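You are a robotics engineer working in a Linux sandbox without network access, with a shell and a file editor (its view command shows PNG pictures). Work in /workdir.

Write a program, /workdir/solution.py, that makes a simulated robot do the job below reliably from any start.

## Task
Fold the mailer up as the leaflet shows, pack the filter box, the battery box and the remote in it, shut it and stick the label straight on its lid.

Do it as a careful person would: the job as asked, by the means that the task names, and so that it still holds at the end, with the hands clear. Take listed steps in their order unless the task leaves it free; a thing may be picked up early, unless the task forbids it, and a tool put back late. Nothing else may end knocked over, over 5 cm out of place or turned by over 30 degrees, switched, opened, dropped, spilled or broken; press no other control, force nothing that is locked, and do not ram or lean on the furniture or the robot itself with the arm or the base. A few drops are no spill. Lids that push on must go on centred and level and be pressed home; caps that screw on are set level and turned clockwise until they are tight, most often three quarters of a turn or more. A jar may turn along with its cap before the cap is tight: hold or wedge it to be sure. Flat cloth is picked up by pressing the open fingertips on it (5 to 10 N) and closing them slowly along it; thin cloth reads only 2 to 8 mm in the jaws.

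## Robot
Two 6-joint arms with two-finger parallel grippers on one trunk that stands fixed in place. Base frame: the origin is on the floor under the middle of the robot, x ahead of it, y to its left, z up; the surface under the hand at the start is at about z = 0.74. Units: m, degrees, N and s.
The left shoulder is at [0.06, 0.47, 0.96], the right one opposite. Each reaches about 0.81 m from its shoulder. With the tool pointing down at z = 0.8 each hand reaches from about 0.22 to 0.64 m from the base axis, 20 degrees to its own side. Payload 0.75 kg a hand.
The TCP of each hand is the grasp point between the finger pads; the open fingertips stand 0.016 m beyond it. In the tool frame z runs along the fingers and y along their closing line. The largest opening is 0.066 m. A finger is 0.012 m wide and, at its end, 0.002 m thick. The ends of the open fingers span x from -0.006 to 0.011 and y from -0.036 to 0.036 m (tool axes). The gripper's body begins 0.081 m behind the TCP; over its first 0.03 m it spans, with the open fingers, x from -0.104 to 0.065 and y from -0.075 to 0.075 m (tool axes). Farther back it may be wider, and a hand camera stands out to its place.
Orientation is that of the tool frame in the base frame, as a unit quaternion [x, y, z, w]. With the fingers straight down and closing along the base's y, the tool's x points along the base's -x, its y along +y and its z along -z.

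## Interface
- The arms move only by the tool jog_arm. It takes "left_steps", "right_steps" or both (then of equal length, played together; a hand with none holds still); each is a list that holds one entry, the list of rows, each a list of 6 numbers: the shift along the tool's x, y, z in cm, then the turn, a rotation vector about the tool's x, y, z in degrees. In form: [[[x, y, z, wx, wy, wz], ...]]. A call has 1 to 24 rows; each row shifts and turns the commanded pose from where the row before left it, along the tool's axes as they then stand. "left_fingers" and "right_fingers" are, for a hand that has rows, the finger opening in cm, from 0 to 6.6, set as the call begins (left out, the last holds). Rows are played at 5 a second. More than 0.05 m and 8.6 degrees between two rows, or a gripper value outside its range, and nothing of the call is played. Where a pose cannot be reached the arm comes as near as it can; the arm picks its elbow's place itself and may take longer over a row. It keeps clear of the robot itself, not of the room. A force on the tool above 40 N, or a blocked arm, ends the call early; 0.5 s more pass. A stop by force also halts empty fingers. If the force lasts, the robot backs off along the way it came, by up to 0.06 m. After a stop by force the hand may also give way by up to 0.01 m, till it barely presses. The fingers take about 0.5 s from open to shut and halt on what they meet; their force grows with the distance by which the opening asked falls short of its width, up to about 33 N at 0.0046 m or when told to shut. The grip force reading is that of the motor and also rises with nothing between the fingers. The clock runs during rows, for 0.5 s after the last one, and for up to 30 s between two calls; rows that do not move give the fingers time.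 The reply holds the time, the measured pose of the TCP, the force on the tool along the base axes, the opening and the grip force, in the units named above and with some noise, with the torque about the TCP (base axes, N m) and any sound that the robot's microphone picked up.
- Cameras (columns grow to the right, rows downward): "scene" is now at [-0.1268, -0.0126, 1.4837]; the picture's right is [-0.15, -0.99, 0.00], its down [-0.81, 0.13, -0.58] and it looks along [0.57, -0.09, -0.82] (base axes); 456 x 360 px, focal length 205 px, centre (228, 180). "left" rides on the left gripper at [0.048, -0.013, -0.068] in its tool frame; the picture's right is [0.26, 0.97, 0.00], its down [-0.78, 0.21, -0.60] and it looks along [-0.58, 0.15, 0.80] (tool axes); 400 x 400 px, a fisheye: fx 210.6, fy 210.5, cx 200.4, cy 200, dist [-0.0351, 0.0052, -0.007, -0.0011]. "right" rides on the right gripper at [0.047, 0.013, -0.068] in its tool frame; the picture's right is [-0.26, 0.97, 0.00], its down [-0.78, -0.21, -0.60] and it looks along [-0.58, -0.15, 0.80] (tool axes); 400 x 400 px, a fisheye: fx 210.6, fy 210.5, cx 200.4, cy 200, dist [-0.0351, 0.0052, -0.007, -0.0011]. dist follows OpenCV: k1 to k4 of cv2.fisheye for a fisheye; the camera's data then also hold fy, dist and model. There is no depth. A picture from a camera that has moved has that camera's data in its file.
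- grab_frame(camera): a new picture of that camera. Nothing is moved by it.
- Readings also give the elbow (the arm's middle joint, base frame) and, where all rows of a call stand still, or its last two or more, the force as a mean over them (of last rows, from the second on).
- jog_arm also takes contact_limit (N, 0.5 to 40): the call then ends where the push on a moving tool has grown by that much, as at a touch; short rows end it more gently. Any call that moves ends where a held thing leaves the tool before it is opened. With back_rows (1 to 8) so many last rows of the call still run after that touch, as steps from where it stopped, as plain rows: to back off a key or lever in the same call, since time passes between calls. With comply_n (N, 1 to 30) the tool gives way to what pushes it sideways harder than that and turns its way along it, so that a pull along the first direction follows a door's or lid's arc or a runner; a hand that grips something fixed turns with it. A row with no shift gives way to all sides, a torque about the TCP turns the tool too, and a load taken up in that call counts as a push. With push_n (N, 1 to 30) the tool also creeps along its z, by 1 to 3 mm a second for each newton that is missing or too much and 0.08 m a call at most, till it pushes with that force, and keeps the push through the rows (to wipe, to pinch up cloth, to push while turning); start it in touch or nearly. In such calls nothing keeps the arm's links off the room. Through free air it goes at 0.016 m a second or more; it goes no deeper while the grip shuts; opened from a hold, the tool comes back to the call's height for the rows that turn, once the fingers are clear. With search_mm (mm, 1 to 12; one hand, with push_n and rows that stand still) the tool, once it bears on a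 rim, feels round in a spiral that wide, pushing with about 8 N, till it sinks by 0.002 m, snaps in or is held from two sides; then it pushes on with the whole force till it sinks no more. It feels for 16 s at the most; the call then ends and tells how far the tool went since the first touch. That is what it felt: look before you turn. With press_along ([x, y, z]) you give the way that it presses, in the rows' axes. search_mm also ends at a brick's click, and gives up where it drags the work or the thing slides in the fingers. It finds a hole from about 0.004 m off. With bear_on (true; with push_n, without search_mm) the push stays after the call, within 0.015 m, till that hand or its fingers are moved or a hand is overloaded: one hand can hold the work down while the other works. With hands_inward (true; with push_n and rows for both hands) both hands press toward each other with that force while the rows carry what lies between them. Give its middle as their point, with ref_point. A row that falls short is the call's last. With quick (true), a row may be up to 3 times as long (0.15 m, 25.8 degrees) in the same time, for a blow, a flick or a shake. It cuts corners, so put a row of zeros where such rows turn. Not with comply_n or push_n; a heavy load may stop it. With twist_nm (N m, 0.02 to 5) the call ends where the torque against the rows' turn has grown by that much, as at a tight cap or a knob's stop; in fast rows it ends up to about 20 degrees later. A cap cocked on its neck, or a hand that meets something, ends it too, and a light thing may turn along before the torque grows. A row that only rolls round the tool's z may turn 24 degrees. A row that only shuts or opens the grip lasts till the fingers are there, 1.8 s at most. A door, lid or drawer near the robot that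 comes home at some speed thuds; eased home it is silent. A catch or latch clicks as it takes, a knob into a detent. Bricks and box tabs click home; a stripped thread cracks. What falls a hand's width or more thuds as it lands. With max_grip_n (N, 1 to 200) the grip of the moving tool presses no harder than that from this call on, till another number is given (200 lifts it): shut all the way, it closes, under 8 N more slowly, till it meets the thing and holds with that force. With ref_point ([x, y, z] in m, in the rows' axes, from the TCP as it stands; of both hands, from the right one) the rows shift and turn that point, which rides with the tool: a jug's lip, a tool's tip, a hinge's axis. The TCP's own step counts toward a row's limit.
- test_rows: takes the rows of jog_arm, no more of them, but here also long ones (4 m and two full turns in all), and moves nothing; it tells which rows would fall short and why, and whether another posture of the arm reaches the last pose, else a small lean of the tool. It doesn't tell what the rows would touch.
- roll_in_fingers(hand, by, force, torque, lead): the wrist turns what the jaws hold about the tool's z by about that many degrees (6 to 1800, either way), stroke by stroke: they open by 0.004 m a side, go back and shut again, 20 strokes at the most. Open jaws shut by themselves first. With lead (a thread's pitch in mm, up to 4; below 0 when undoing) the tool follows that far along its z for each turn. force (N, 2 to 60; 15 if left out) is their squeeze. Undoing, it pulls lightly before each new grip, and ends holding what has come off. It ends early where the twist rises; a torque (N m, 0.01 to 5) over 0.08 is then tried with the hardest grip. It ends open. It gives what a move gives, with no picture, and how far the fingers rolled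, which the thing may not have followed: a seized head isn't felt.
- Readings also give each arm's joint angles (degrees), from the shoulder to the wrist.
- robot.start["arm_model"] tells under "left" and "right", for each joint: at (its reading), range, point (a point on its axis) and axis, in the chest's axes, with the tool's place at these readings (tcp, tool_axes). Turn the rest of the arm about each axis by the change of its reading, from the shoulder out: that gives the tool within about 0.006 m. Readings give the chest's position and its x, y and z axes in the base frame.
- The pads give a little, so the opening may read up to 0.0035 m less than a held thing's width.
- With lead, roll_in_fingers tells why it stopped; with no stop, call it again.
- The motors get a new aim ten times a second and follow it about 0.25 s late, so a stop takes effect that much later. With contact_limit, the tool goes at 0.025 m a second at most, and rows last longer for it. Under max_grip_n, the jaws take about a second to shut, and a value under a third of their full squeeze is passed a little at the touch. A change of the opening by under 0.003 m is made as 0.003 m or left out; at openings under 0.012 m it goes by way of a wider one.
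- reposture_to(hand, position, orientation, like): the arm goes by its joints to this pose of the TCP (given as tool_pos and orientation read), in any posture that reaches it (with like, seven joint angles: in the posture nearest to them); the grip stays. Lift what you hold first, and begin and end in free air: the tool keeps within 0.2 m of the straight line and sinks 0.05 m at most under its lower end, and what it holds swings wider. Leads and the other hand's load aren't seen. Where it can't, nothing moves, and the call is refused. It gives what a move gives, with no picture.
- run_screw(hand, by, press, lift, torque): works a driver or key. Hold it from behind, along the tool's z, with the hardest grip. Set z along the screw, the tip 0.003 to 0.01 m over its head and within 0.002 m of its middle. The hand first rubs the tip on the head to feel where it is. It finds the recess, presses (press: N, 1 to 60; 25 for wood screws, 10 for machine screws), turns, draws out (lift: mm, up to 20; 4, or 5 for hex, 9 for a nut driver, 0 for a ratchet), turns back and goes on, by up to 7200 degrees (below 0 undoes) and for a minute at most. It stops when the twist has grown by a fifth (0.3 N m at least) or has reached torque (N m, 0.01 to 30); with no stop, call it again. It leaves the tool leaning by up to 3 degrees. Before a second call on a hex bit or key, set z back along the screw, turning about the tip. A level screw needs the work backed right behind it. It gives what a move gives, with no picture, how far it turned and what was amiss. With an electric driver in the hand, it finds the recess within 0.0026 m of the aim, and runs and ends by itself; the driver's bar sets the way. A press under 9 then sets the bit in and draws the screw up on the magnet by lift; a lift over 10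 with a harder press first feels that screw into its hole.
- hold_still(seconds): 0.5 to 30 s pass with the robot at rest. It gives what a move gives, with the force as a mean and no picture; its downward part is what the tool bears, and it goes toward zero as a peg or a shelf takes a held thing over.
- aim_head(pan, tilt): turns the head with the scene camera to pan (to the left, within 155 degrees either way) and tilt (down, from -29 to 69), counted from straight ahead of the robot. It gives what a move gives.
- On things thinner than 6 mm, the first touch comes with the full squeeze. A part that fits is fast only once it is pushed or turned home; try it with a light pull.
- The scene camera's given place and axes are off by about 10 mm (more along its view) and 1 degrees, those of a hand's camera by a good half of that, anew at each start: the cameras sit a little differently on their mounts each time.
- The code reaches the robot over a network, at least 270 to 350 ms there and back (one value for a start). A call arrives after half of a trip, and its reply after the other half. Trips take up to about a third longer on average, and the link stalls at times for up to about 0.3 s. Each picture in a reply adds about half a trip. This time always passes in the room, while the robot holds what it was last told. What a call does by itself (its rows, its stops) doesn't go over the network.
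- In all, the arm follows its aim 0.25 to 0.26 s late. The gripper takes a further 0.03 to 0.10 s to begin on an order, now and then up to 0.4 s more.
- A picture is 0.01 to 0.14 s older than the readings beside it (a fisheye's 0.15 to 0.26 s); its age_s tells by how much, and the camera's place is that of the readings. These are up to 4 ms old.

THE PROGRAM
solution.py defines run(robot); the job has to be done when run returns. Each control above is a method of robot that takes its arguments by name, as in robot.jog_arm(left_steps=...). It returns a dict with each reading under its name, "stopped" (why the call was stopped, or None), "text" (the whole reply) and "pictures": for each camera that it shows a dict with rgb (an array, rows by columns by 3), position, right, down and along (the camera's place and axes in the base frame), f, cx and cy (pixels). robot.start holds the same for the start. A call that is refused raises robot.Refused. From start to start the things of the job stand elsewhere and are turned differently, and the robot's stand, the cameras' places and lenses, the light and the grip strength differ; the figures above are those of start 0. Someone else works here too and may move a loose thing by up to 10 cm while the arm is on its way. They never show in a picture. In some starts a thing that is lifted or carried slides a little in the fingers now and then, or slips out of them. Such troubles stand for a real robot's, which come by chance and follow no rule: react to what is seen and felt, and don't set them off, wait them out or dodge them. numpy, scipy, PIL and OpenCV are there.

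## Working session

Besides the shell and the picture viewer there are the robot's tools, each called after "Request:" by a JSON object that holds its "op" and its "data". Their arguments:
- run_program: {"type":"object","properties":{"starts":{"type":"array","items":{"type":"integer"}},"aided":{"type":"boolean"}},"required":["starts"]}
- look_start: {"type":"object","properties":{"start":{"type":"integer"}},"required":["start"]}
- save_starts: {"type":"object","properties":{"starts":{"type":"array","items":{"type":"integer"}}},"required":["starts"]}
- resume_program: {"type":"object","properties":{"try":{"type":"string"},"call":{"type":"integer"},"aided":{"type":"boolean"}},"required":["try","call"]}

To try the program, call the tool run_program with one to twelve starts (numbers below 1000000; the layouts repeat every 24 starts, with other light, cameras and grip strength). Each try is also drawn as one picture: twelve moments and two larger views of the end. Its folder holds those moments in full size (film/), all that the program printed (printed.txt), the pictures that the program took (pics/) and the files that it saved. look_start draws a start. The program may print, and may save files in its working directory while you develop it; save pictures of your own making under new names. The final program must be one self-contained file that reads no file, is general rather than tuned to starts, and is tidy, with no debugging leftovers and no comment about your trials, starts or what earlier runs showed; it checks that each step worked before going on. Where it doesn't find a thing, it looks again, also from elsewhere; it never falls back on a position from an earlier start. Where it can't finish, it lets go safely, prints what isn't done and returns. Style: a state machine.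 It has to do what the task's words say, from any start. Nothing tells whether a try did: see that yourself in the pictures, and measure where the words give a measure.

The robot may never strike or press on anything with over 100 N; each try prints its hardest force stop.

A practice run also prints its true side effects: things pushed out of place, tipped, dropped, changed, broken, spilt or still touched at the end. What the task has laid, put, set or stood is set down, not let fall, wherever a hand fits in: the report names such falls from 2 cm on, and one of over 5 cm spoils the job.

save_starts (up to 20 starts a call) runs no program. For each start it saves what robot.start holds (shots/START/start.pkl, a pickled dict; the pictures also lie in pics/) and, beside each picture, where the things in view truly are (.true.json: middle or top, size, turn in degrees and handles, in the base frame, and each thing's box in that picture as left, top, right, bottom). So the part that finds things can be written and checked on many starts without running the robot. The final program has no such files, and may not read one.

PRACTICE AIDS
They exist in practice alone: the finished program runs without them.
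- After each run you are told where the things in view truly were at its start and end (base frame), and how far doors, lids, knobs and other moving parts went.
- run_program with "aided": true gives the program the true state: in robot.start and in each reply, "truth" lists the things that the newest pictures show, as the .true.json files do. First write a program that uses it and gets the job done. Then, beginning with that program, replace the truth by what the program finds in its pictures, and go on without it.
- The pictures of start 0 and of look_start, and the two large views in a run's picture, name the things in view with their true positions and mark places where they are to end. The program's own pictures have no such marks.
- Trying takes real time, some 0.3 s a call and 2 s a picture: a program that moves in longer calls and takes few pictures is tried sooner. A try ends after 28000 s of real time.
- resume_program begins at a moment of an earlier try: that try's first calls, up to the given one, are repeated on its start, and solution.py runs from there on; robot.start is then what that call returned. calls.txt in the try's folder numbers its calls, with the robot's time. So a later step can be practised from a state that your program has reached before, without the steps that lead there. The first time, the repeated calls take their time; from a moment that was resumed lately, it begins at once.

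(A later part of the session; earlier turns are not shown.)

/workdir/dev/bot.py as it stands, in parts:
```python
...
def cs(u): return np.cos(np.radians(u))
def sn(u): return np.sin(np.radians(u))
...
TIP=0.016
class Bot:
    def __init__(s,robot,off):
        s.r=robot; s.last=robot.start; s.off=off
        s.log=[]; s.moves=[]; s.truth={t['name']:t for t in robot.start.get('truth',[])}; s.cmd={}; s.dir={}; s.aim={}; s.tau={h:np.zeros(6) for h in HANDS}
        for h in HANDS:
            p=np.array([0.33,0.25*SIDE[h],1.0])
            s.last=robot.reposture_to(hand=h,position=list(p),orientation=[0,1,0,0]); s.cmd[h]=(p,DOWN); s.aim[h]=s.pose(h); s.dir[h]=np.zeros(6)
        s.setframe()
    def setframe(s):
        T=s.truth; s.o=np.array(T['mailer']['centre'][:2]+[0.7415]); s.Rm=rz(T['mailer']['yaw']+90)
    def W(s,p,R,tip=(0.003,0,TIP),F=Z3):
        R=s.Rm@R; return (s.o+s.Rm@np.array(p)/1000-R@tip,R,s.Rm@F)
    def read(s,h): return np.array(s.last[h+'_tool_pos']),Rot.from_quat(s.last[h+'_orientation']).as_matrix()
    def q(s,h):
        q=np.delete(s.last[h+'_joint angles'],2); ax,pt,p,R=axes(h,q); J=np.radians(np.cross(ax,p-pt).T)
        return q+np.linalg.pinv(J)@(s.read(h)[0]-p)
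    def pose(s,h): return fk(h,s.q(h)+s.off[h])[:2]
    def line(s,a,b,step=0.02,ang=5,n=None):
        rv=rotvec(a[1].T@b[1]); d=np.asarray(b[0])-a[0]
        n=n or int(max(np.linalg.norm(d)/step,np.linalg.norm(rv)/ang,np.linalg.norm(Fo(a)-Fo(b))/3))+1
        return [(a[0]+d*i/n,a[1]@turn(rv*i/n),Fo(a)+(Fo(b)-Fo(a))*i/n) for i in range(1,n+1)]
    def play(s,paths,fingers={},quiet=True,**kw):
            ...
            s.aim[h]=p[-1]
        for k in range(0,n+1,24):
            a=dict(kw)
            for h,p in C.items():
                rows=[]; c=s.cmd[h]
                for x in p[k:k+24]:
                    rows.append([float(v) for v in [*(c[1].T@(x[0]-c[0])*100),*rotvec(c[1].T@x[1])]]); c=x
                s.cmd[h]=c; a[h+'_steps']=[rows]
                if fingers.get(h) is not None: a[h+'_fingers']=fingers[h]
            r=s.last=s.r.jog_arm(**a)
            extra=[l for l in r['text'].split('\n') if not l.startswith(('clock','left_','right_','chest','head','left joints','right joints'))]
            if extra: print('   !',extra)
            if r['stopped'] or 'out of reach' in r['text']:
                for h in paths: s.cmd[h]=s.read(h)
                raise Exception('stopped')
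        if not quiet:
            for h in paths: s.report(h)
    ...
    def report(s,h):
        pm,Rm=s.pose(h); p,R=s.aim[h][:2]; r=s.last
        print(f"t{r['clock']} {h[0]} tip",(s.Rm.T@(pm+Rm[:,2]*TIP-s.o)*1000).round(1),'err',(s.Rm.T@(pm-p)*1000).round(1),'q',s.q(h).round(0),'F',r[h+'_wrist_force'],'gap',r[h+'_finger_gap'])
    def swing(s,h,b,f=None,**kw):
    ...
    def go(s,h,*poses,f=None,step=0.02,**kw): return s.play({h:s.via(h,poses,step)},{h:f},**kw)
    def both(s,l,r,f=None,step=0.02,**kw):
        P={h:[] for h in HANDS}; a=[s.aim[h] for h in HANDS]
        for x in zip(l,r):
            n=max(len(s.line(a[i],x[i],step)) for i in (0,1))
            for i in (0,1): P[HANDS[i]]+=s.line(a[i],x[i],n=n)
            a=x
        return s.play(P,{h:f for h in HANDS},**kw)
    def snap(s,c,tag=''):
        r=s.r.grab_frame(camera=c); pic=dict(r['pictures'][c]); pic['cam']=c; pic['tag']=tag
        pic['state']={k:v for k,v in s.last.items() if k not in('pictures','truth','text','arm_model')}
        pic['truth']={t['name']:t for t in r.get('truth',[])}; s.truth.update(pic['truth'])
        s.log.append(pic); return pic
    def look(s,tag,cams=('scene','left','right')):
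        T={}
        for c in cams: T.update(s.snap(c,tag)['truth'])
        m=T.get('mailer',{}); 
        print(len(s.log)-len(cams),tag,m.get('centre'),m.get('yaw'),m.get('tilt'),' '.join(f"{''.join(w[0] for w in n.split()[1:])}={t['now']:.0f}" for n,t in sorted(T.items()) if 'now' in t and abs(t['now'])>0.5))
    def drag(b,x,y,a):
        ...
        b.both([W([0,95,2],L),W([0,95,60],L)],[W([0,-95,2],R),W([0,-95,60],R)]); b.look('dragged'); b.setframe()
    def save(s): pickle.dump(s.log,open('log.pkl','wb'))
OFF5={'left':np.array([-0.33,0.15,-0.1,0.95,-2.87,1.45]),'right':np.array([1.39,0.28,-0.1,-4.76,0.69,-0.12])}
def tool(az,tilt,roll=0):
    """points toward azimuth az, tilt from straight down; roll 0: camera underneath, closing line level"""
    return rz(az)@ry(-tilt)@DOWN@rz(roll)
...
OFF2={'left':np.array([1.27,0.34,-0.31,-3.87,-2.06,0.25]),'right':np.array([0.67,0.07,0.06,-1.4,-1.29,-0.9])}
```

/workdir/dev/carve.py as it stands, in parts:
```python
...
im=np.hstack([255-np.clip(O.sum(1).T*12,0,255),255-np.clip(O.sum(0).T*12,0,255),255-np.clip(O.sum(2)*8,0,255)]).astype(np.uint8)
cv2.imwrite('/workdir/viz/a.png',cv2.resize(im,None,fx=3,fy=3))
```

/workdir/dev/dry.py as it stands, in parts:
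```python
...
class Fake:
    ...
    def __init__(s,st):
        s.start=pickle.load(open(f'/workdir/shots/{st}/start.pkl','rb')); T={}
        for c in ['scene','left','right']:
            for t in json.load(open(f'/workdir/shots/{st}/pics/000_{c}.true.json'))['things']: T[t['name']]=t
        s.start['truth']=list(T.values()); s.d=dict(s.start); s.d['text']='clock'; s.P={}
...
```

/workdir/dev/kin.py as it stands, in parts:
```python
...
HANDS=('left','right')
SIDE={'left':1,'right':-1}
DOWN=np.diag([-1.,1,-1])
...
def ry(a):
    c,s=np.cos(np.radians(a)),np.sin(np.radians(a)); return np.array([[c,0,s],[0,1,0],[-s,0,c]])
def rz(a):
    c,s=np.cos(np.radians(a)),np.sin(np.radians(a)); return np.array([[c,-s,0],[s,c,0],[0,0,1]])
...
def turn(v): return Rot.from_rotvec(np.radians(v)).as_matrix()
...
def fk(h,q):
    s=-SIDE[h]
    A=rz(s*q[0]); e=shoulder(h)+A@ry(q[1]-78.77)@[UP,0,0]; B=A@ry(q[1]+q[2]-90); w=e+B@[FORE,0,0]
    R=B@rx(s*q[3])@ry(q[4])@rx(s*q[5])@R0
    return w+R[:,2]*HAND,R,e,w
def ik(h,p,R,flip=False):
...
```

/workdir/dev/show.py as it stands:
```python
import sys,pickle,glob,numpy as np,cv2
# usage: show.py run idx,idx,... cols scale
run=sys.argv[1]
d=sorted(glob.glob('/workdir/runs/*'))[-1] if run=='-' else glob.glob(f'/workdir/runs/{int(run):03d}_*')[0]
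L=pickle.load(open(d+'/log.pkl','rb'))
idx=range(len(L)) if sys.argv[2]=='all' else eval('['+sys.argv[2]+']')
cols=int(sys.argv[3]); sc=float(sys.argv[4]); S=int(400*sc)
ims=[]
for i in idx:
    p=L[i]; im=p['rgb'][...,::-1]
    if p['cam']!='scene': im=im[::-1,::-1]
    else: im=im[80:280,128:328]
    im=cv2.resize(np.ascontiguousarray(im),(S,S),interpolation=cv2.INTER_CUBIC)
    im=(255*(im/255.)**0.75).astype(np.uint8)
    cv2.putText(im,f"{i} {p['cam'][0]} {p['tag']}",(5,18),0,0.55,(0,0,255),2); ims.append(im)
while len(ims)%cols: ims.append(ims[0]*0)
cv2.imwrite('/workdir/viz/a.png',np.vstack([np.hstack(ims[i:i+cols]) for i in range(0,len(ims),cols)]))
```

```bash
cd /workdir; tail -n +5 runs/019_start*/out.txt
```

```text
0 dragged [0.372, -0.025, 0.742] -90.0 0 
--- 3 12
[-49.9 -59.7   1.6] [2.8, 3.9, 15.4] 0.0661 0.0 4 down [0.372, -0.024, 0.742] -90.0 0 
[-48.9 -59.2   1.8] [1.6, 3.5, 9.3] 0.06 4.0 5 shut [0.371, -0.024, 0.742] -90.0 0 
[-48.5 -59.6   1.4] [-7.6, -9.7, 7.2] 0.0589 0.2 6 lift6 [0.37, -0.025, 0.742] -90.0 0 
[-49.2 -62.3  -1.5] [-8.3, -13.1, 6.2] 0.031 0.0 7 lift15 [0.361, -0.027, 0.742] -91.0 0 
[-50.2 -64.   -5.1] [-11.6, -13.1, 4.5] 0.0 15.4 8 lift25 [0.359, -0.027, 0.742] -91.0 0 
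[-48.9 -58.4  20.8] [-0.5, 1.1, -8.0] 0.0661 0.0 9 rel [0.371, -0.023, 0.742] -90.0 0 
--- 5 12
[-49.3 -60.3   1.7] [-2.3, -5.7, 11.7] 0.0658 0.1 11 down [0.372, -0.022, 0.742] -90.0 0 
[-48.1 -60.5   1.5] [-3.6, -4.7, 9.6] 0.0603 6.6 12 shut [0.371, -0.022, 0.742] -90.0 0 
[-48.1 -60.5   1.6] [-9.9, -10.6, 7.6] 0.0603 7.0 13 lift6 [0.371, -0.022, 0.741] -90.0 0 fw=6
[-48.1 -60.6   1.4] [-9.4, -11.6, 9.5] 0.0603 7.2 14 lift15 [0.37, -0.022, 0.741] -90.0 0 fw=15
[-48.6 -61.2  -1. ] [-7.4, -8.0, 6.7] 0.0493 0.0 15 lift25 [0.367, -0.023, 0.742] -90.0 0 fw=2
[-48.6 -57.8  19.7] [-1.6, -0.1, -7.1] 0.0661 0.2 16 rel [0.376, -0.02, 0.742] -90.0 0 fw=2
--- 7.5 15
[-51.  -62.9   1.7] [-4.8, -10.1, 15.6] 0.0661 0.1 18 down [0.376, -0.02, 0.742] -90.0 0 fw=2
[-48.8 -61.4   2. ] [-5.6, -7.8, 12.9] 0.0592 5.5 19 shut [0.376, -0.019, 0.742] -91.0 0 fw=2
[-48.5 -61.1   2. ] [-9.7, -14.0, 12.1] 0.0592 5.5 20 lift6 [0.376, -0.019, 0.742] -91.0 0 fw=8
[-48.6 -61.    1.6] [-9.2, -11.5, 8.7] 0.0592 5.6 21 lift15 [0.376, -0.019, 0.741] -91.0 0 fw=16
[-48.  -62.1  -1.8] [-10.0, -13.1, 5.3] 0.0449 0.0 22 lift25 [0.371, -0.021, 0.742] -92.0 0 fw=2
[-50.3 -58.1  20.4] [-0.4, 0.8, -6.3] 0.0658 0.1 23 rel [0.381, -0.017, 0.742] -91.0 0 fw=2
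--- 10 18
[-48.9 -59.9   1.8] [2.2, 2.5, 16.4] 0.0655 0.0 25 down [0.382, -0.016, 0.742] -91.0 0 fw=2
[-48.4 -59.8   1.8] [-5.9, -7.6, 12.6] 0.0597 8.7 26 shut [0.38, -0.015, 0.742] -91.0 0 fw=2
[-48.4 -59.9   1.8] [-8.6, -9.8, 11.1] 0.0592 9.3 27 lift6 [0.38, -0.015, 0.742] -91.0 0 fw=8
[-48.4 -59.7   1.6] [-10.2, -12.8, 12.7] 0.0589 8.7 28 lift15 [0.38, -0.015, 0.741] -91.0 0 fw=17
[-47.9 -59.6   1.3] [-11.3, -11.6, 10.5] 0.0589 9.0 29 lift25 [0.38, -0.015, 0.741] -91.0 0 fw=26
[-46.7 -58.2  20.6] [0.4, 2.3, -5.4] 0.0661 0.1 30 rel [0.382, -0.015, 0.742] -90.0 0 fw=6
--- 7.5 15
[-48.8 -61.4   1.6] [1.1, 1.7, 15.6] 0.0661 0.2 32 down [0.382, -0.015, 0.742] -90.0 0 fw=6
[-48.4 -60.6   1.5] [-2.5, -5.0, 13.2] 0.0606 7.5 33 shut [0.381, -0.015, 0.742] -91.0 0 fw=6
[-48.7 -60.8   1.3] [-8.0, -10.4, 8.1] 0.06 5.1 34 lift6 [0.381, -0.014, 0.742] -91.0 0 fw=12
[-48.5 -60.8   1.2] [-10.2, -13.3, 9.4] 0.06 5.0 35 lift15 [0.381, -0.014, 0.741] -91.0 0 fw=22
[-48.5 -60.6   1.1] [-12.2, -12.8, 9.5] 0.0603 6.2 36 lift25 [0.381, -0.014, 0.741] -91.0 0 fw=28
   ! ['stopped in row 5 (right hand): the held thing left the tool; the commanded pose is now the measured one']
```

```bash
cd /workdir
cat > dev/mailer.py <<'E'
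from kin import *
def mirror(half): return half+[(x,-y) for x,y in half[::-1]]
# name: parent, hinge point, outward direction, outline (flat, mm)
PANELS={'base':(None,(0,0),(1,0),mirror([(-51.5,88.2),(51.5,88.2)])),
 'front':('base',(-51.5,0),(-1,0),mirror([(-114,85),(-51.5,85)])),
 'back':('base',(51.5,0),(1,0),mirror([(51.5,85),(114.3,85)])),
 'lid':('back',(114.3,0),(1,0),mirror([(114.3,77.3),(213.8,77.3)])),
 'tuck':('lid',(213.8,0),(1,0),mirror([(213.8,71.7),(251.5,71.7),(263.8,66.2),(270.2,53.7)]))}
for h,s in SIDE.items():
    for n,par,y,pts in [('front ear','front',85,[(-112,85),(-110.7,107),(-96.4,132),(-57,132),(-55,85)]),
        ('back ear','back',85,[(55,85),(57,132),(96.4,132),(110.7,107),(112,85)]),
        ('outer','base',88.2,[(-52.7,88.2),(-52.7,151.3),(52.7,151.3),(52.7,88.2)]),
        ('top',h+' outer',151.3,[(-48.8,151.3),(-48.8,158.1),(48.8,158.1),(48.8,151.3)]),
        ('inner',h+' top',158.1,[(-48.5,158.1),(-45.5,219),(45.5,219),(48.5,158.1)]),
        ('wing','lid',77.3,[(117,77.3),(119.8,90.8),(127.3,103.2),(142.1,117.9),(159.8,130.2),(188.6,130.2),(207,77.3)])]:
        PANELS[f'{h} {n}']=(par,(0,s*y),(0,s),[(x,s*v) for x,v in pts][::s])
TRUE={'front':'front wall','back':'back wall','lid':'lid','tuck':'tuck flap'}
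for h in HANDS: TRUE.update({f'{h} {a}':f'{h} {b}' for a,b in [('front ear','front ear'),('back ear','back ear'),('outer','outer wall'),('top','wall top'),('inner','inner wall'),('wing','lid wing')]})
def place(angles):
    T={}
    for n,(par,H,d,_) in PANELS.items():
        R0,t0=T[par] if par else (np.eye(3),np.zeros(3)); H=np.array([*H,0.])
        R=turn(np.array([d[1],-d[0],0.])*angles.get(n,0)); T[n]=(R0@R,t0+R0@(H-R@H))
    return T
E
cat > dev/room.py <<'E'
from mailer import *
import json,cv2
def px(P): P=np.asarray(P); return np.int32(np.c_[(0.55-P[:,1])*280,(0.72-P[:,0])*280])
def rect(c,sx,sy,a): return np.array(c[:2])+np.array([[1,1],[1,-1],[-1,-1],[-1,1]])*[sx/2,sy/2]@rz(a)[:2,:2].T
def dense(P): return np.vstack([np.linspace(a,b,60) for a,b in zip(P,np.roll(P,1,0))])
ims=[]
for st in range(24):
    T={}
    for c in ['scene','left','right']:
        for t in json.load(open(f'/workdir/shots/{st}/pics/000_{c}.true.json'))['things']: T[t['name']]=t
    im=np.full((170,320,3),255,np.uint8); m=T['mailer']; l=T['label']; b=T.get('order board') or T['filter box']
    cv2.line(im,*map(tuple,px([[.185,1],[.185,-1]]).tolist()),(0,0,0))
    B=rect(b['centre'],.14,.26,b['yaw']); F=rect(np.array(l['centre'])+rz(l['yaw']+90)@[.048,0,0],.11,.1,l['yaw']); L=rect(l['centre'],.09,.07,l['yaw'])
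    if 'label feeder' in T: print(T['label feeder'])
    cv2.fillPoly(im,[px(B)],(170,170,170)); cv2.fillPoly(im,[px(F)],(60,60,60)); cv2.polylines(im,[px(L)],True,(255,0,0))
    for n in ('filter box','battery box','remote'):
        if n in T: cv2.fillPoly(im,[px(rect(T[n]['centre'],*T[n]['size'][:2],T[n]['yaw']))],(0,140,255))
    for n,p in PANELS.items():
        P=np.array(p[3])/1000; cv2.fillPoly(im,[px(P@rz(m['yaw']+90)[:2,:2].T+m['centre'][:2])],(170,170,40))
    b=dense(B); f=np.vstack([dense(F),dense(L)]); o=[]
    for x in (.34,.375,.41):
        o+=[int(1000*(f[abs(f[:,0]-x)<.05,1].max(initial=-.6)+.222)),int(1000*(b[abs(b[:,0]-x)<.05,1].min(initial=.6)-.222))]
    print(st,m['centre'][:2],m['yaw']+90,o)
    cv2.putText(im,str(st),(3,14),0,.5,(0,0,255)); im[-1]=im[:,-1]=0; ims.append(im)
cv2.imwrite('/workdir/viz/a.png',np.vstack([np.hstack(ims[i:i+4]) for i in range(0,24,4)]))
E
cd dev; python room.py
```

```text
0 [0.353, 0.044] 31.0 [-84, 36, -63, 37, -63, 38]
1 [0.331, -0.032] 25.0 [-103, 14, -84, -14, -76, -14]
2 [0.347, 0.01] 21.0 [-43, 16, -34, 16, -25, 21]
3 [0.324, -0.023] 33.0 [-144, 7, -144, 2, -145, -2]
4 [0.355, -0.018] 27.0 [-92, 21, -95, -8, -100, -16]
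5 [0.349, -0.001] 0.0 [-76, -1, -76, -1, -76, -1]
6 [0.328, -0.081] 18.0 [-211, -53, -207, -65, -207, -76]
7 [0.32, -0.005] 28.0 [-114, 11, -114, 16, -114, 22]
8 [0.35, -0.162] 26.0 [-189, -106, -186, -116, -186, -125]
9 [0.297, -0.018] -35.0 [-78, -25, -73, -27, -73, -29]
10 [0.349, -0.006] -10.0 [-52, 54, -52, 42, -52, 30]
11 [0.331, -0.056] 1.0 [-65, -9, -65, -19, -65, -28]
12 [0.272, -0.048] -7.0 [-24, 18, -20, 4, -20, -8]
13 [0.351, -0.056] 37.0 [-186, -63, -186, -62, -188, -57]
14 [0.35, -0.061] 19.0 [-56, 11, -56, 2, -63, -6]
15 [0.343, 0.038] -32.0 [-84, 37, -82, 44, -82, 50]
16 [0.329, 0.024] -3.0 [-100, 45, -94, 36, -94, 26]
17 [0.328, -0.048] 18.0 [-156, -55, -156, -59, -156, -64]
18 [0.354, -0.057] 16.0 [-121, -7, -119, -37, -119, -64]
19 [0.39, -0.066] -35.0 [-85, 5, -79, 8, -79, 21]
20 [0.324, -0.07] -5.0 [-155, -27, -155, -19, -156, -11]
21 [0.301, -0.033] -35.0 [-125, 0, -129, -22, -141, -42]
22 [0.361, -0.007] 3.0 [-87, 30, -88, 30, -90, 30]
23 [0.343, -0.048] -22.0 [-78, -12, -52, -12, -35, -9]
```

View /workdir/viz/a.png

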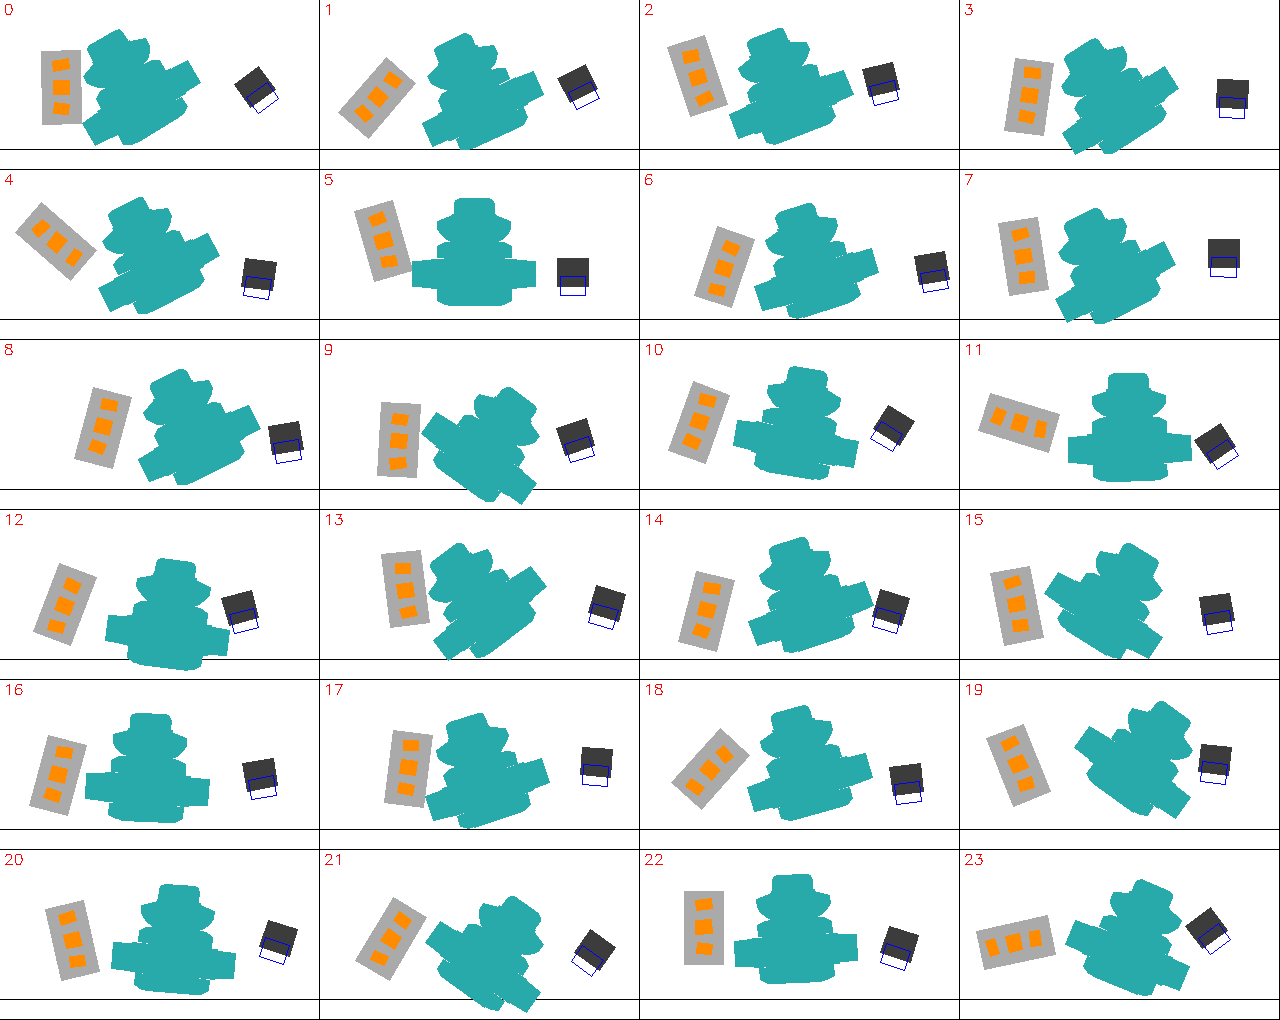

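```bash
cd /workdir; cat > dev/coll.py <<'E'
from kin import *
from scipy.spatial import ConvexHull
import itertools,functools
def box(x,y,z): return np.array(list(itertools.product(x,y,z)),float)
@functools.lru_cache(None)
def pieces(g):
    P={}
    for s in (1,-1):
        P['f+' if s>0 else 'f-']=np.vstack([box((-3,9),(s*g/2,s*(g/2+2)),(16,)),box((-26,26),(s*g/2,s*(g/2+27)),(-46,)),box((-20,20),(s*g/2,s*(g/2+27)),(-80,))])
    P['rail']=box((-24,24),(-77,77),(-80,-110)); P['cam']=box((24,65),(-22,22),(-72,-105)); P['brk']=box((-115,-24),(-24,24),(-90,-150)); P['wrist']=box((-30,30),(-30,30),(-110,-215))
    out={}
    for n,V in P.items():
        H=ConvexHull(V); E={tuple(sorted((s[i],s[i-1]))) for s in H.simplices for i in range(3)}
        out[n]=(V,np.unique(H.equations.round(6),axis=0),np.vstack([np.linspace(V[a],V[b],int(np.linalg.norm(V[a]-V[b])/10)+2) for a,b in E]))
    return out
def check(S):
    """S: hand -> (p m,R,gap mm). returns {what: (clearance mm, part)}"""
    o={}
    def put(k,d,n):
        if k not in o or d<o[k][0]: o[k]=(round(float(d)),n)
    for h,(p,R,g) in S.items():
        for n,(V,eq,pts) in pieces(round(g)).items():
            X=pts@R.T+p*1000
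            if n[0]!='f': put(h[0]+'-table',X[:,2].min()-740,n)
            put(h[0]+'-plate',np.maximum(X[:,0]-185,X[:,2]-833).min(),n)
            for h2,(p2,R2,g2) in S.items():
                if h2==h or np.linalg.norm(p-p2)>0.4: continue
                Y=(X-p2*1000)@R2
                for n2,(_,eq2,_) in pieces(round(g2)).items(): put('hands',(Y@eq2[:,:3].T+eq2[:,3]).max(1).min(),f'{h[0]}.{n}/{n2}')
    return o
E
cat > dev/dry.py <<'E'
import sys,pickle,json,runpy,os,traceback; sys.path.insert(0,'/workdir/dev')
from coll import *
o=sys.stdout
class Fake:
    Refused=RuntimeError; dry=True
    def __init__(s,st):
        s.start=pickle.load(open(f'/workdir/shots/{st}/start.pkl','rb')); T={}
        for c in ['scene','left','right']:
            for t in json.load(open(f'/workdir/shots/{st}/pics/000_{c}.true.json'))['things']: T[t['name']]=t
        s.start['truth']=list(T.values()); s.d=dict(s.start); s.d['text']='clock'; s.P={}; s.off={h:np.zeros(6) for h in HANDS}
        for h in HANDS: s.put(h,np.array(s.d[h+'_tool_pos']),Rot.from_quat(s.d[h+'_orientation']).as_matrix())
    def q(s,h): return np.delete(s.d[h+'_joint angles'],2)
    def put(s,h,p,R):
        s.P[h]=(p,R); q0=s.q(h); Q=[ik(h,p,R,f) for f in (0,1)]
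        q=min(Q,key=lambda q:np.abs(q-q0).sum())
        s.d[h+'_tool_pos']=list(p); s.d[h+'_orientation']=list(Rot.from_matrix(R).as_quat()); s.d[h+'_joint angles']=list(np.insert(q,2,0))
    def reposture_to(s,hand,position,orientation,like=None): s.put(hand,np.array(position),Rot.from_quat(orientation).as_matrix()); return dict(s.d)
    def jog_arm(s,**k):
        worst={}
        for h in HANDS:
            if h+'_fingers' in k: s.d[h+'_finger_gap']=k[h+'_fingers']/100
        for i in range(max(len(k.get(h+'_steps',[[]])[0]) for h in HANDS)):
            c={}
            for h in HANDS:
                if h+'_steps' not in k: continue
                r=k[h+'_steps'][0][i]
                assert np.linalg.norm(r[:3])<5 and np.linalg.norm(r[3:])<8.6,r
                p,R=s.P[h]; q0=s.q(h); s.put(h,p+R@r[:3]/100,R@turn(r[3:])); q=s.q(h)
                if q[2]<40: c[h[0]+'-elbow']=(round(q[2]-40),'')
                if abs(q-q0).max()>25: c[h[0]+'-jump']=(-round(abs(q-q0).max()),f'q5={q[4]:.0f}')
            c.update(check({h:(*fk(h,s.q(h)+s.off[h])[:2],s.d[h+'_finger_gap']*1000) for h in HANDS}))
            for n,v in c.items():
                if v[0]<8 and (n not in worst or v<worst[n]): worst[n]=v
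        if worst: print([f.lineno for f in traceback.extract_stack() if os.path.basename(f.filename) in('solution.py','steps.py')][-2:],worst,file=o)
        return dict(s.d)
    def grab_frame(s,camera): return s.start
    def hold_still(s,**k): return dict(s.d)
    aim_head=hold_still
os.chdir('/tmp'); sys.stdout=open('/tmp/dry.txt','w')
try: runpy.run_path('/workdir/solution.py')['run'](Fake(int(sys.argv[1]))); print('dry ok',file=o)
except Exception as e:
    print([f'{os.path.basename(f.filename)}:{f.lineno}' for f in traceback.extract_tb(e.__traceback__)],repr(e),file=o)
E
python - <<'E'
s=open('/workdir/dev/bot.py').read()
s=s.replace("from kin import *","from mailer import *\nEZ=np.array([0,0,1.])")
s=s.replace("""            p=np.array([0.33,0.25*SIDE[h],1.0])
            s.last=robot.reposture_to(hand=h,position=list(p),orientation=[0,1,0,0]); s.cmd[h]=(p,DOWN); s.aim[h]=s.pose(h); s.dir[h]=np.zeros(6)
        s.setframe()
    def setframe(s):
        T=s.truth;""","""            p,R=s.read(h)
            s.last=robot.reposture_to(hand=h,position=list(p),orientation=list(Rot.from_matrix(R).as_quat()),like=s.last[h+'_joint angles']); s.cmd[h]=(p,R); s.aim[h]=s.pose(h); s.dir[h]=np.zeros(6)
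        s.dry=False; s.ang={}; s.snap('scene'); s.setframe(); s.dry=type(robot).__name__=='Fake'
        if s.dry: robot.off=off
    def setframe(s):
        if s.dry: return
        T=s.truth;""")
s=s.replace("""    def save(s)""","""    def rep(b,tag,h='right',cams=('scene','left','right')):
        p,R=b.pose(h); print(f"t{b.last['clock']:.0f}",(b.Rm.T@(p+R@(0.003,0,TIP)-b.o)*1000).round(1),np.round(b.last[h+'_wrist_force']),b.last[h+'_finger_gap'],end=' '); b.look(tag,cams)
    def save(s)""")
open('/workdir/dev/bot.py','w').write(s)
E
cat > solution.py <<'E'
import sys; sys.path.insert(0,'/workdir/dev')
from bot import *
def run(robot):
    sys.stdout=open("out.txt","w",buffering=1)
    b=Bot(robot,OFF2); W=b.W; rep=b.rep
    try:
        b.go('right',(np.array([0.33,-0.25,1.0]),DOWN))
        b.drag(0.372,-0.025,-3)
        HR=tool(-90,50,-90)
        b.go('left',W([-70,110,40],HR))
        t=(0.003,0.034,TIP)
        P=lambda u,z=1.5,dn=0: W([-49,-62,z],tool(0,2.3-u,90),t,F=-EZ*dn)
        b.swing('right',P(0,25),f=6.6); b.go('right',P(0,5),P(0),P(0,dn=22),step=0.004)
        b.go('right',*[P(0,dn=22)]*6,f=0,max_grip_n=12); rep('shut',cams=['left'])
        for u in (25,35,46):
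            b.go('right',P(u-10,dn=22),P(u-5,dn=22),P(u,dn=22)); rep(f'lift{u}',cams=['left'])
        b.go('right',P(46),P(46,20),f=6.6,max_grip_n=200); rep('rel',cams=['left']); b.setframe()
        b.go('right',P(10,80))
        # lid pose: base tilt, back wall, lid (absolute angles)
        def G(base,back,lid,tilt=90,y=-68,inpl=0):
            e=lambda u: np.array([cs(u),0,sn(u)])
            return W(np.array([-51.5,y,0])+103*e(base)+62.8*e(back)+55*e(lid),ry(-lid)@tool(90+inpl,tilt,90))
        b.swing('right',G(20,19,19,80,-150))
        hp=np.array([-100,-50,1.5])
        b.go('left',W(hp+EZ*40,HR)); b.go('left',W(hp+EZ,HR),W(hp+EZ,HR,F=-EZ*10),step=0.005); rep('seesaw')
    finally: b.save()
E
python dev/dry.py 2
```

```text
[7] {'r-elbow': (-13, '')}
[25] {'l-table': (3, 'rail')}
dry ok
```

```bash
cd /workdir; sed -i 's/HR=tool(-90,50,-90)/HR=tool(-90,45,-90)/' solution.py; python dev/dry.py 2
```

```text
[7] {'r-elbow': (-13, '')}
dry ok
```

Request:
{"op": "run_program", "data": {"starts": [2], "aided": true}}

```text
start 2: the program crashed; ended at 62 s after 29 calls; force stops 0; side effects: order label feed is still touched; picture: runs/020_start2/film.png
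truly, at the start (base frame, m): mailer middle [0.347, 0.01, 0.741], turned -69.0 degrees; filter box middle [0.444, 0.343, 0.756], turned 108.0 degrees; mailer inside top [0.351, 0.011, 0.743], turned -69.0 degrees; battery box middle [0.368, 0.319, 0.756], turned 115.0 degrees; remote middle [0.518, 0.367, 0.756], turned 102.0 degrees; label middle [0.389, -0.322, 0.815], turned -76.0 degrees; order board middle [0.449, 0.345, 0.744], turned 108.0 degrees; mailer left lid wing middle [0.465, 0.162, 0.741], turned to 0.0 degrees (shut 90.0, open 0.0); mailer left back ear middle [0.385, 0.139, 0.741], turned to 0.0 degrees (shut 90.0, open 0.0); mailer front wall middle [0.27, -0.02, 0.741], turned to 0.0 degrees (shut 90.0, open 0.0); mailer left inner wall middle [0.28, 0.186, 0.741], turned to -0.0 degrees (shut 90.0, open 0.0); mailer left front ear middle [0.233, 0.081, 0.741], turned to -0.0 degrees (shut 90.0, open 0.0); mailer left wall top middle [0.292, 0.154, 0.741], turned to -0.0 degrees (shut 90.0, open 0.0); mailer right front ear middle [0.309, -0.12, 0.741], turned to -0.0 degrees (shut 90.0, open 0.0); mailer left outer wall middle [0.304, 0.122, 0.741], turned to -0.0 degrees (shut 90.0, open 0.0); mailer right outer wall middle [0.39, -0.102, 0.741], turned to -0.0 degrees (shut 90.0, open 0.0)
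truly, at the end (base frame, m): mailer middle [0.382, -0.038, 0.742], turned -104.0 degrees; filter box middle [0.444, 0.343, 0.756], turned 108.0 degrees; mailer inside top [0.386, -0.039, 0.743], turned -104.0 degrees; battery box middle [0.368, 0.319, 0.756], turned 115.0 degrees; remote middle [0.518, 0.367, 0.756], turned 102.0 degrees; label middle [0.389, -0.322, 0.815], turned -76.0 degrees; mailer left front ear middle [0.329, 0.085, 0.75], turned to -0.1 degrees (shut 90.0, open 0.0); mailer right back ear middle [0.436, -0.162, 0.742], turned to 1.1 degrees (shut 90.0, open 0.0); mailer right lid wing middle [0.518, -0.174, 0.742], turned to 1.3 degrees (shut 90.0, open 0.0); mailer front wall middle [0.303, -0.019, 0.75], turned to 15.8 degrees (shut 90.0, open 0.0); mailer left outer wall middle [0.41, 0.079, 0.742], turned to -0.0 degrees (shut 90.0, open 0.0); mailer left wall top middle [0.418, 0.113, 0.742], turned to 0.7 degrees (shut 90.0, open 0.0); mailer back wall middle [0.463, -0.058, 0.742], turned to 0.1 degrees (shut 90.0, open 0.0); mailer right outer wall middle [0.354, -0.155, 0.742], turned to 0.0 degrees (shut 90.0, open 0.0); mailer left inner wall middle [0.426, 0.146, 0.742], turned to 0.8 degrees (shut 90.0, open 0.0); mailer right wall top middle [0.346, -0.189, 0.742], turned to 0.5 degrees (shut 90.0, open 0.0)
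truly, parts that move: mailer left lid wing turns from 90 (shut) to 0 (open) degrees: 0 at the start, 0 to 0 on the way, 0 at the end; mailer left back ear turns from 90 (shut) to 0 (open) degrees: 0 at the start, 0 to 0 on the way, 0 at the end; mailer front wall turns from 90 (shut) to 0 (open) degrees: 0 at the start, 0 to 45.5 on the way, 15.8 at the end; mailer left inner wall turns from 90 (shut) to 0 (open) degrees: -0 at the start, -0 to 0.8 on the way, 0.8 at the end; mailer left front ear turns from 90 (shut) to 0 (open) degrees: -0 at the start, -1.1 to -0 on the way, -0.1 at the end; mailer left wall top turns from 90 (shut) to 0 (open) degrees: -0 at the start, -0 to 0.7 on the way, 0.7 at the end; mailer right front ear turns from 90 (shut) to 0 (open) degrees: -0 at the start, -0.1 to -0 on the way, -0.1 at the end; mailer left outer wall turns from 90 (shut) to 0 (open) degrees: -0 at the start, -0.2 to -0 on the way, -0 at the end
Traceback (most recent call last):
  File "solution.py", line 23, in run
    b.swing('right',G(20,19,19,80,-150))
    ~~~~~~~^^^^^^^^^^^^^^^^^^^^^^^^^^^^^
  File "/workdir/dev/bot.py", line 83, in swing
    return s.play({h:path[1:]},{h:f},**kw)
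           ~~~~~~^^^^^^^^^^^^^^^^^^^^^^^^^
  File "/workdir/dev/bot.py", line 61, in play
    raise Exception('stopped')
Exception: stopped
```

```bash
cd /workdir; tail -n +5 runs/020_start*/out.txt; tail -3 runs/020_start2/calls.txt | cut -c1-150; python dev/show.py - -3,-2,-1 3 1
```

```text
1 dragged [0.372, -0.024, 0.742] -90.0 0 
t39 [-83.4 -62.2   0.1] [-6. -8. 17.] 0.0606 4 shut [0.37, -0.023, 0.742] -90.0 0 
t42 [-80.4 -62.1  13.7] [-10. -11.  16.] 0.0603 5 lift25 [0.37, -0.023, 0.741] -90.0 0 fw=25
t45 [-77.7 -61.9  19. ] [-10.  -9.  15.] 0.06 6 lift35 [0.37, -0.023, 0.741] -90.0 0 fw=35
t48 [-73.8 -61.6  24.1] [-14. -10.  15.] 0.0597 7 lift46 [0.37, -0.023, 0.741] -90.0 0 fw=46
t51 [-74.9 -63.1  41.2] [10. 12. -8.] 0.0655 8 rel [0.369, -0.025, 0.757] -89.0 4 fw=19 lfe=-1
   ! ['stops so far: 1', 'stopped in row 7 (right hand): the arm was blocked; the commanded pose is now the measured one']
27 53.8 s jog_arm
28 59.5 s jog_arm
29 61.6 s jog_arm
```

View /workdir/viz/a.png

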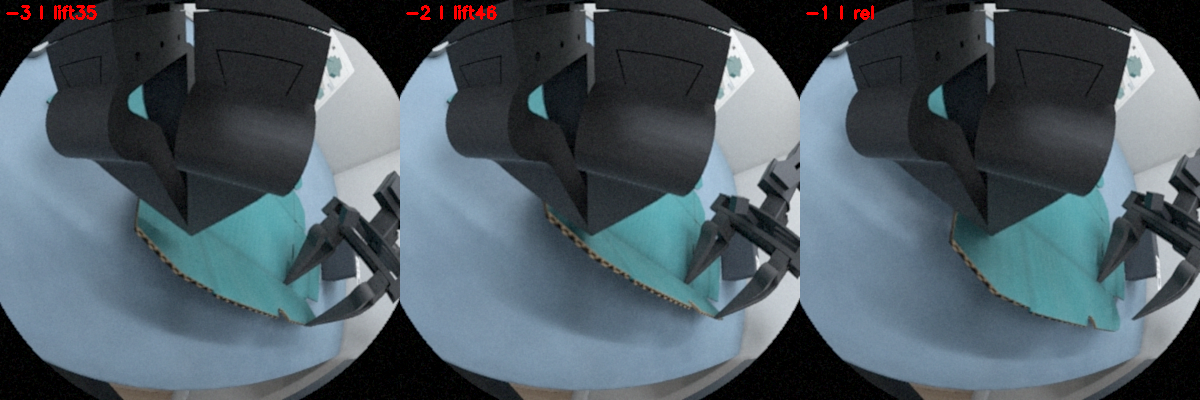

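```bash
cd /workdir; python - <<'E'
import pickle,cv2,numpy as np
L=pickle.load(open('runs/020_start2/log.pkl','rb'))
ims=[cv2.resize(np.ascontiguousarray(L[i]['rgb'][::-1,::-1,::-1][215:355,250:390]),None,fx=3,fy=3,interpolation=cv2.INTER_CUBIC) for i in (4,7,8)]
cv2.imwrite('viz/a.png',np.hstack(ims))
for i in (7,8): print({k:(v['centre'],v.get('foot_top_z')) for k,v in L[i]['truth'].items() if 'centre' in v and 'mailer' in k})
E
```

```text
{'mailer': ([0.37, -0.023, 0.741], [0.74, 0.743]), 'mailer left front ear': ([0.298, 0.084, 0.763], None), 'mailer right front ear': ([0.297, -0.131, 0.763], None), 'mailer front wall': ([0.297, -0.023, 0.764], None), 'mailer left outer wall': ([0.37, 0.097, 0.742], None), 'mailer right outer wall': ([0.37, -0.143, 0.742], None), 'mailer left wall top': ([0.37, 0.131, 0.742], None), 'mailer left inner wall': ([0.37, 0.165, 0.742], None), 'mailer right wall top': ([0.37, -0.178, 0.742], None), 'mailer right inner wall': ([0.37, -0.212, 0.742], None), 'mailer right back ear': ([0.452, -0.131, 0.742], None)}
{'mailer': ([0.369, -0.025, 0.757], [0.75, 0.764]), 'mailer left front ear': ([0.289, 0.081, 0.775], None), 'mailer right front ear': ([0.291, -0.134, 0.767], None), 'mailer front wall': ([0.289, -0.026, 0.772], None), 'mailer left outer wall': ([0.368, 0.095, 0.761], None), 'mailer left wall top': ([0.368, 0.13, 0.762], None), 'mailer right outer wall': ([0.371, -0.145, 0.753], None), 'mailer left inner wall': ([0.367, 0.164, 0.763], None), 'mailer right wall top': ([0.371, -0.18, 0.752], None), 'mailer right inner wall': ([0.371, -0.214, 0.751], None), 'mailer left back ear': ([0.449, 0.084, 0.757], None)}
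```

View /workdir/viz/a.png

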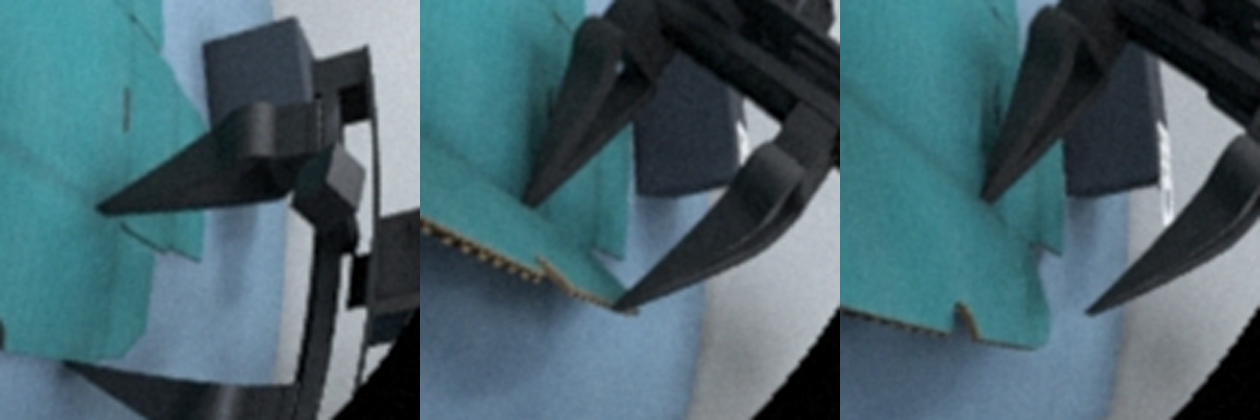

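```bash
cd /workdir
python - <<'E'
s=open('/workdir/dev/coll.py').read()
s=s.replace("            for h2,","            put(h[0]+'-feeder',np.maximum(X[:,1]+255,X[:,2]-818).min(),n); put(h[0]+'-items',np.maximum(200-X[:,1],X[:,2]-766).min(),n)\n            for h2,")
open('/workdir/dev/coll.py','w').write(s)
E
cat > dev/steps.py <<'E'
from bot import *
EX=np.array([1.,0,0]); EY=np.array([0,1.,0])
def V(*a): return np.array(a,float)
def e(u): return V(cs(u),0,sn(u))
def start(b):
    b.go('right',(np.array([0.33,-0.25,1.0]),DOWN))
    b.drag(0.405,-0.02,-3)
def front(b):
    W=b.W; rep=b.rep
    HR=tool(-90,45,-90); hp=V(-20,90,2.5)
    b.go('left',W(hp+EZ*40,HR))
    t=(0.003,0.034,TIP); N=18
    P=lambda u,z=1.5,dn=0: W([-49,-70,z],tool(0,2.3-u,90),t,F=-EZ*dn)
    b.swing('right',P(0,25),f=6.6); b.go('right',P(0,5),P(0),P(0,dn=N),step=0.004)
    b.go('right',*[P(0,dn=N)]*6,f=0,max_grip_n=11); rep('shut',cams=['left'])
    b.go('right',*[P(u,dn=N) for u in range(3,46,3)]); rep('lift',cams=['left'])
    b.go('left',W(hp+EZ*5,HR)); b.go('left',W(hp,HR),W(hp,HR,F=-EZ*8),step=0.004)
    b.go('right',P(45),P(45,20),P(10,60),f=6.6,max_grip_n=200); rep('rel',cams=['left'])
    b.go('left',W(hp,HR),W(hp+EZ*20,HR)); rep('free'); b.setframe()
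    R=tool(65,42,90); H=V(-51.5,-45,0); hp=V(32,-35,2.5)
    b.swing('right',W([-110,-60,70],R),f=0)
    b.go('left',W(hp+EZ*15,HR)); b.go('left',W(hp,HR),W(hp,HR,F=-EZ*14),step=0.004)
    b.go('right',W([-124,-45,30],R),W([-122,-45,4],R))
    U=range(17,96,6)
    arc=lambda u: W(H+e(180-u)*62+V(-3,0,-15),R,F=EX*5*cs(u))
    b.both([W(hp,HR,F=-EZ*14-EX*3) for u in U],[arc(u) for u in U],step=0.005); rep('90')
    over=lambda u: W(H+e(180-u)*45+e(270-u)*(2.5+4*sn(u)),R)
    last=100
    for top,wait in ((140,0),(140,10),(160,0),(170,0)):
        b.go('right',*[over(u) for u in range(last,top+1,10)],step=0.006)
        if wait: b.r.hold_still(seconds=wait)
        rep(f'over{top}',cams=['right','left'])
        b.go('right',*[over(u) for u in range(top,49,-10)],step=0.01); rep('rel',cams=['right','left']); last=60
    b.go('right',W([-100,-60,100],R)); b.go('left',W(hp,HR),W(hp+EZ*20,HR),W([20,120,100],HR)); rep('front'); b.setframe()
E
cat > solution.py <<'E'
import sys; sys.path.insert(0,'/workdir/dev')
from steps import *
def run(robot):
    sys.stdout=open("out.txt","w",buffering=1)
    b=Bot(robot,OFF2)
    try:
        start(b); front(b)
    finally: b.save()
E
python dev/dry.py 2
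```

```text
[7, 6] {'r-elbow': (-13, '')}
[7, 17] {'l-items': (4, 'rail')}
[7, 17] {'l-items': (-3, 'rail')}
[7, 18] {'l-items': (-3, 'rail')}
[7, 19] {'l-items': (6, 'rail')}
[7, 23] {'r-plate': (-2, 'cam')}
[7, 26] {'r-plate': (1, 'cam')}
dry ok
```

```bash
cd /workdir; sed -i 's/R=tool(65,42,90)/R=tool(78,40,90)/; s/hp=V(-20,90,2.5)/hp=V(-20,65,2.5)/' dev/steps.py; python dev/dry.py 2
```

```text
[7, 6] {'r-elbow': (-13, '')}
dry ok
```

Request:
{"op": "run_program", "data": {"starts": [2], "aided": true}}

```text
start 2: the program ran to its end; ended at 137 s after 69 calls; force stops 0; side effects: none; picture: runs/021_start2/film.png
truly, at the start (base frame, m): mailer middle [0.347, 0.01, 0.741], turned -69.0 degrees; filter box middle [0.444, 0.343, 0.756], turned 108.0 degrees; mailer inside top [0.351, 0.011, 0.743], turned -69.0 degrees; battery box middle [0.368, 0.319, 0.756], turned 115.0 degrees; remote middle [0.518, 0.367, 0.756], turned 102.0 degrees; label middle [0.389, -0.322, 0.815], turned -76.0 degrees; order board middle [0.449, 0.345, 0.744], turned 108.0 degrees; mailer left lid wing middle [0.465, 0.162, 0.741], turned to 0.0 degrees (shut 90.0, open 0.0); mailer left back ear middle [0.385, 0.139, 0.741], turned to 0.0 degrees (shut 90.0, open 0.0); mailer front wall middle [0.27, -0.02, 0.741], turned to 0.0 degrees (shut 90.0, open 0.0); mailer left inner wall middle [0.28, 0.186, 0.741], turned to -0.0 degrees (shut 90.0, open 0.0); mailer left front ear middle [0.233, 0.081, 0.741], turned to -0.0 degrees (shut 90.0, open 0.0); mailer left wall top middle [0.292, 0.154, 0.741], turned to -0.0 degrees (shut 90.0, open 0.0); mailer right front ear middle [0.309, -0.12, 0.741], turned to -0.0 degrees (shut 90.0, open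 0.0); mailer left outer wall middle [0.304, 0.122, 0.741], turned to -0.0 degrees (shut 90.0, open 0.0); mailer right outer wall middle [0.39, -0.102, 0.741], turned to -0.0 degrees (shut 90.0, open 0.0)
truly, at the end (base frame, m): mailer middle [0.404, -0.018, 0.742], turned -87.0 degrees; filter box middle [0.444, 0.343, 0.756], turned 108.0 degrees; mailer inside top [0.408, -0.018, 0.743], turned -87.0 degrees; battery box middle [0.368, 0.319, 0.756], turned 115.0 degrees; remote middle [0.518, 0.367, 0.756], turned 102.0 degrees; label middle [0.389, -0.322, 0.815], turned -76.0 degrees; mailer right front ear middle [0.354, -0.128, 0.771], turned to -1.1 degrees (shut 90.0, open 0.0); mailer left front ear middle [0.343, 0.086, 0.771], turned to -1.1 degrees (shut 90.0, open 0.0); mailer left outer wall middle [0.398, 0.101, 0.742], turned to 0.1 degrees (shut 90.0, open 0.0); mailer left wall top middle [0.396, 0.136, 0.742], turned to 0.0 degrees (shut 90.0, open 0.0); mailer front wall middle [0.349, -0.021, 0.773], turned to 83.8 degrees (shut 90.0, open 0.0); mailer left inner wall middle [0.395, 0.17, 0.742], turned to -0.0 degrees (shut 90.0, open 0.0); mailer left back ear middle [0.48, 0.093, 0.742], turned to 0.0 degrees (shut 90.0, open 0.0); mailer right outer wall middle [0.409, -0.138, 0.742], turned to 0.1 degrees (shut 90.0, open 0.0); mailer right wall top middle [0.411, -0.173, 0.742], turned to 0.0 degrees (shut 90.0, open 0.0); mailer back wall middle [0.487, -0.014, 0.741], turned to 0.0 degrees (shut 90.0, open 0.0)
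truly, parts that move: mailer left lid wing turns from 90 (shut) to 0 (open) degrees: 0 at the start, 0 to 0 on the way, 0 at the end; mailer left back ear turns from 90 (shut) to 0 (open) degrees: 0 at the start, 0 to 0 on the way, 0 at the end; mailer front wall turns from 90 (shut) to 0 (open) degrees: 0 at the start, 0 to 141.6 on the way, 83.8 at the end; mailer left inner wall turns from 90 (shut) to 0 (open) degrees: -0 at the start, -0 to -0 on the way, -0 at the end; mailer left front ear turns from 90 (shut) to 0 (open) degrees: -0 at the start, -13.8 to -0 on the way, -1.1 at the end; mailer left wall top turns from 90 (shut) to 0 (open) degrees: -0 at the start, -0 to -0 on the way, 0 at the end; mailer right front ear turns from 90 (shut) to 0 (open) degrees: -0 at the start, -13.8 to -0 on the way, -1.1 at the end; mailer left outer wall turns from 90 (shut) to 0 (open) degrees: -0 at the start, -0 to 0.1 on the way, 0.1 at the end
```

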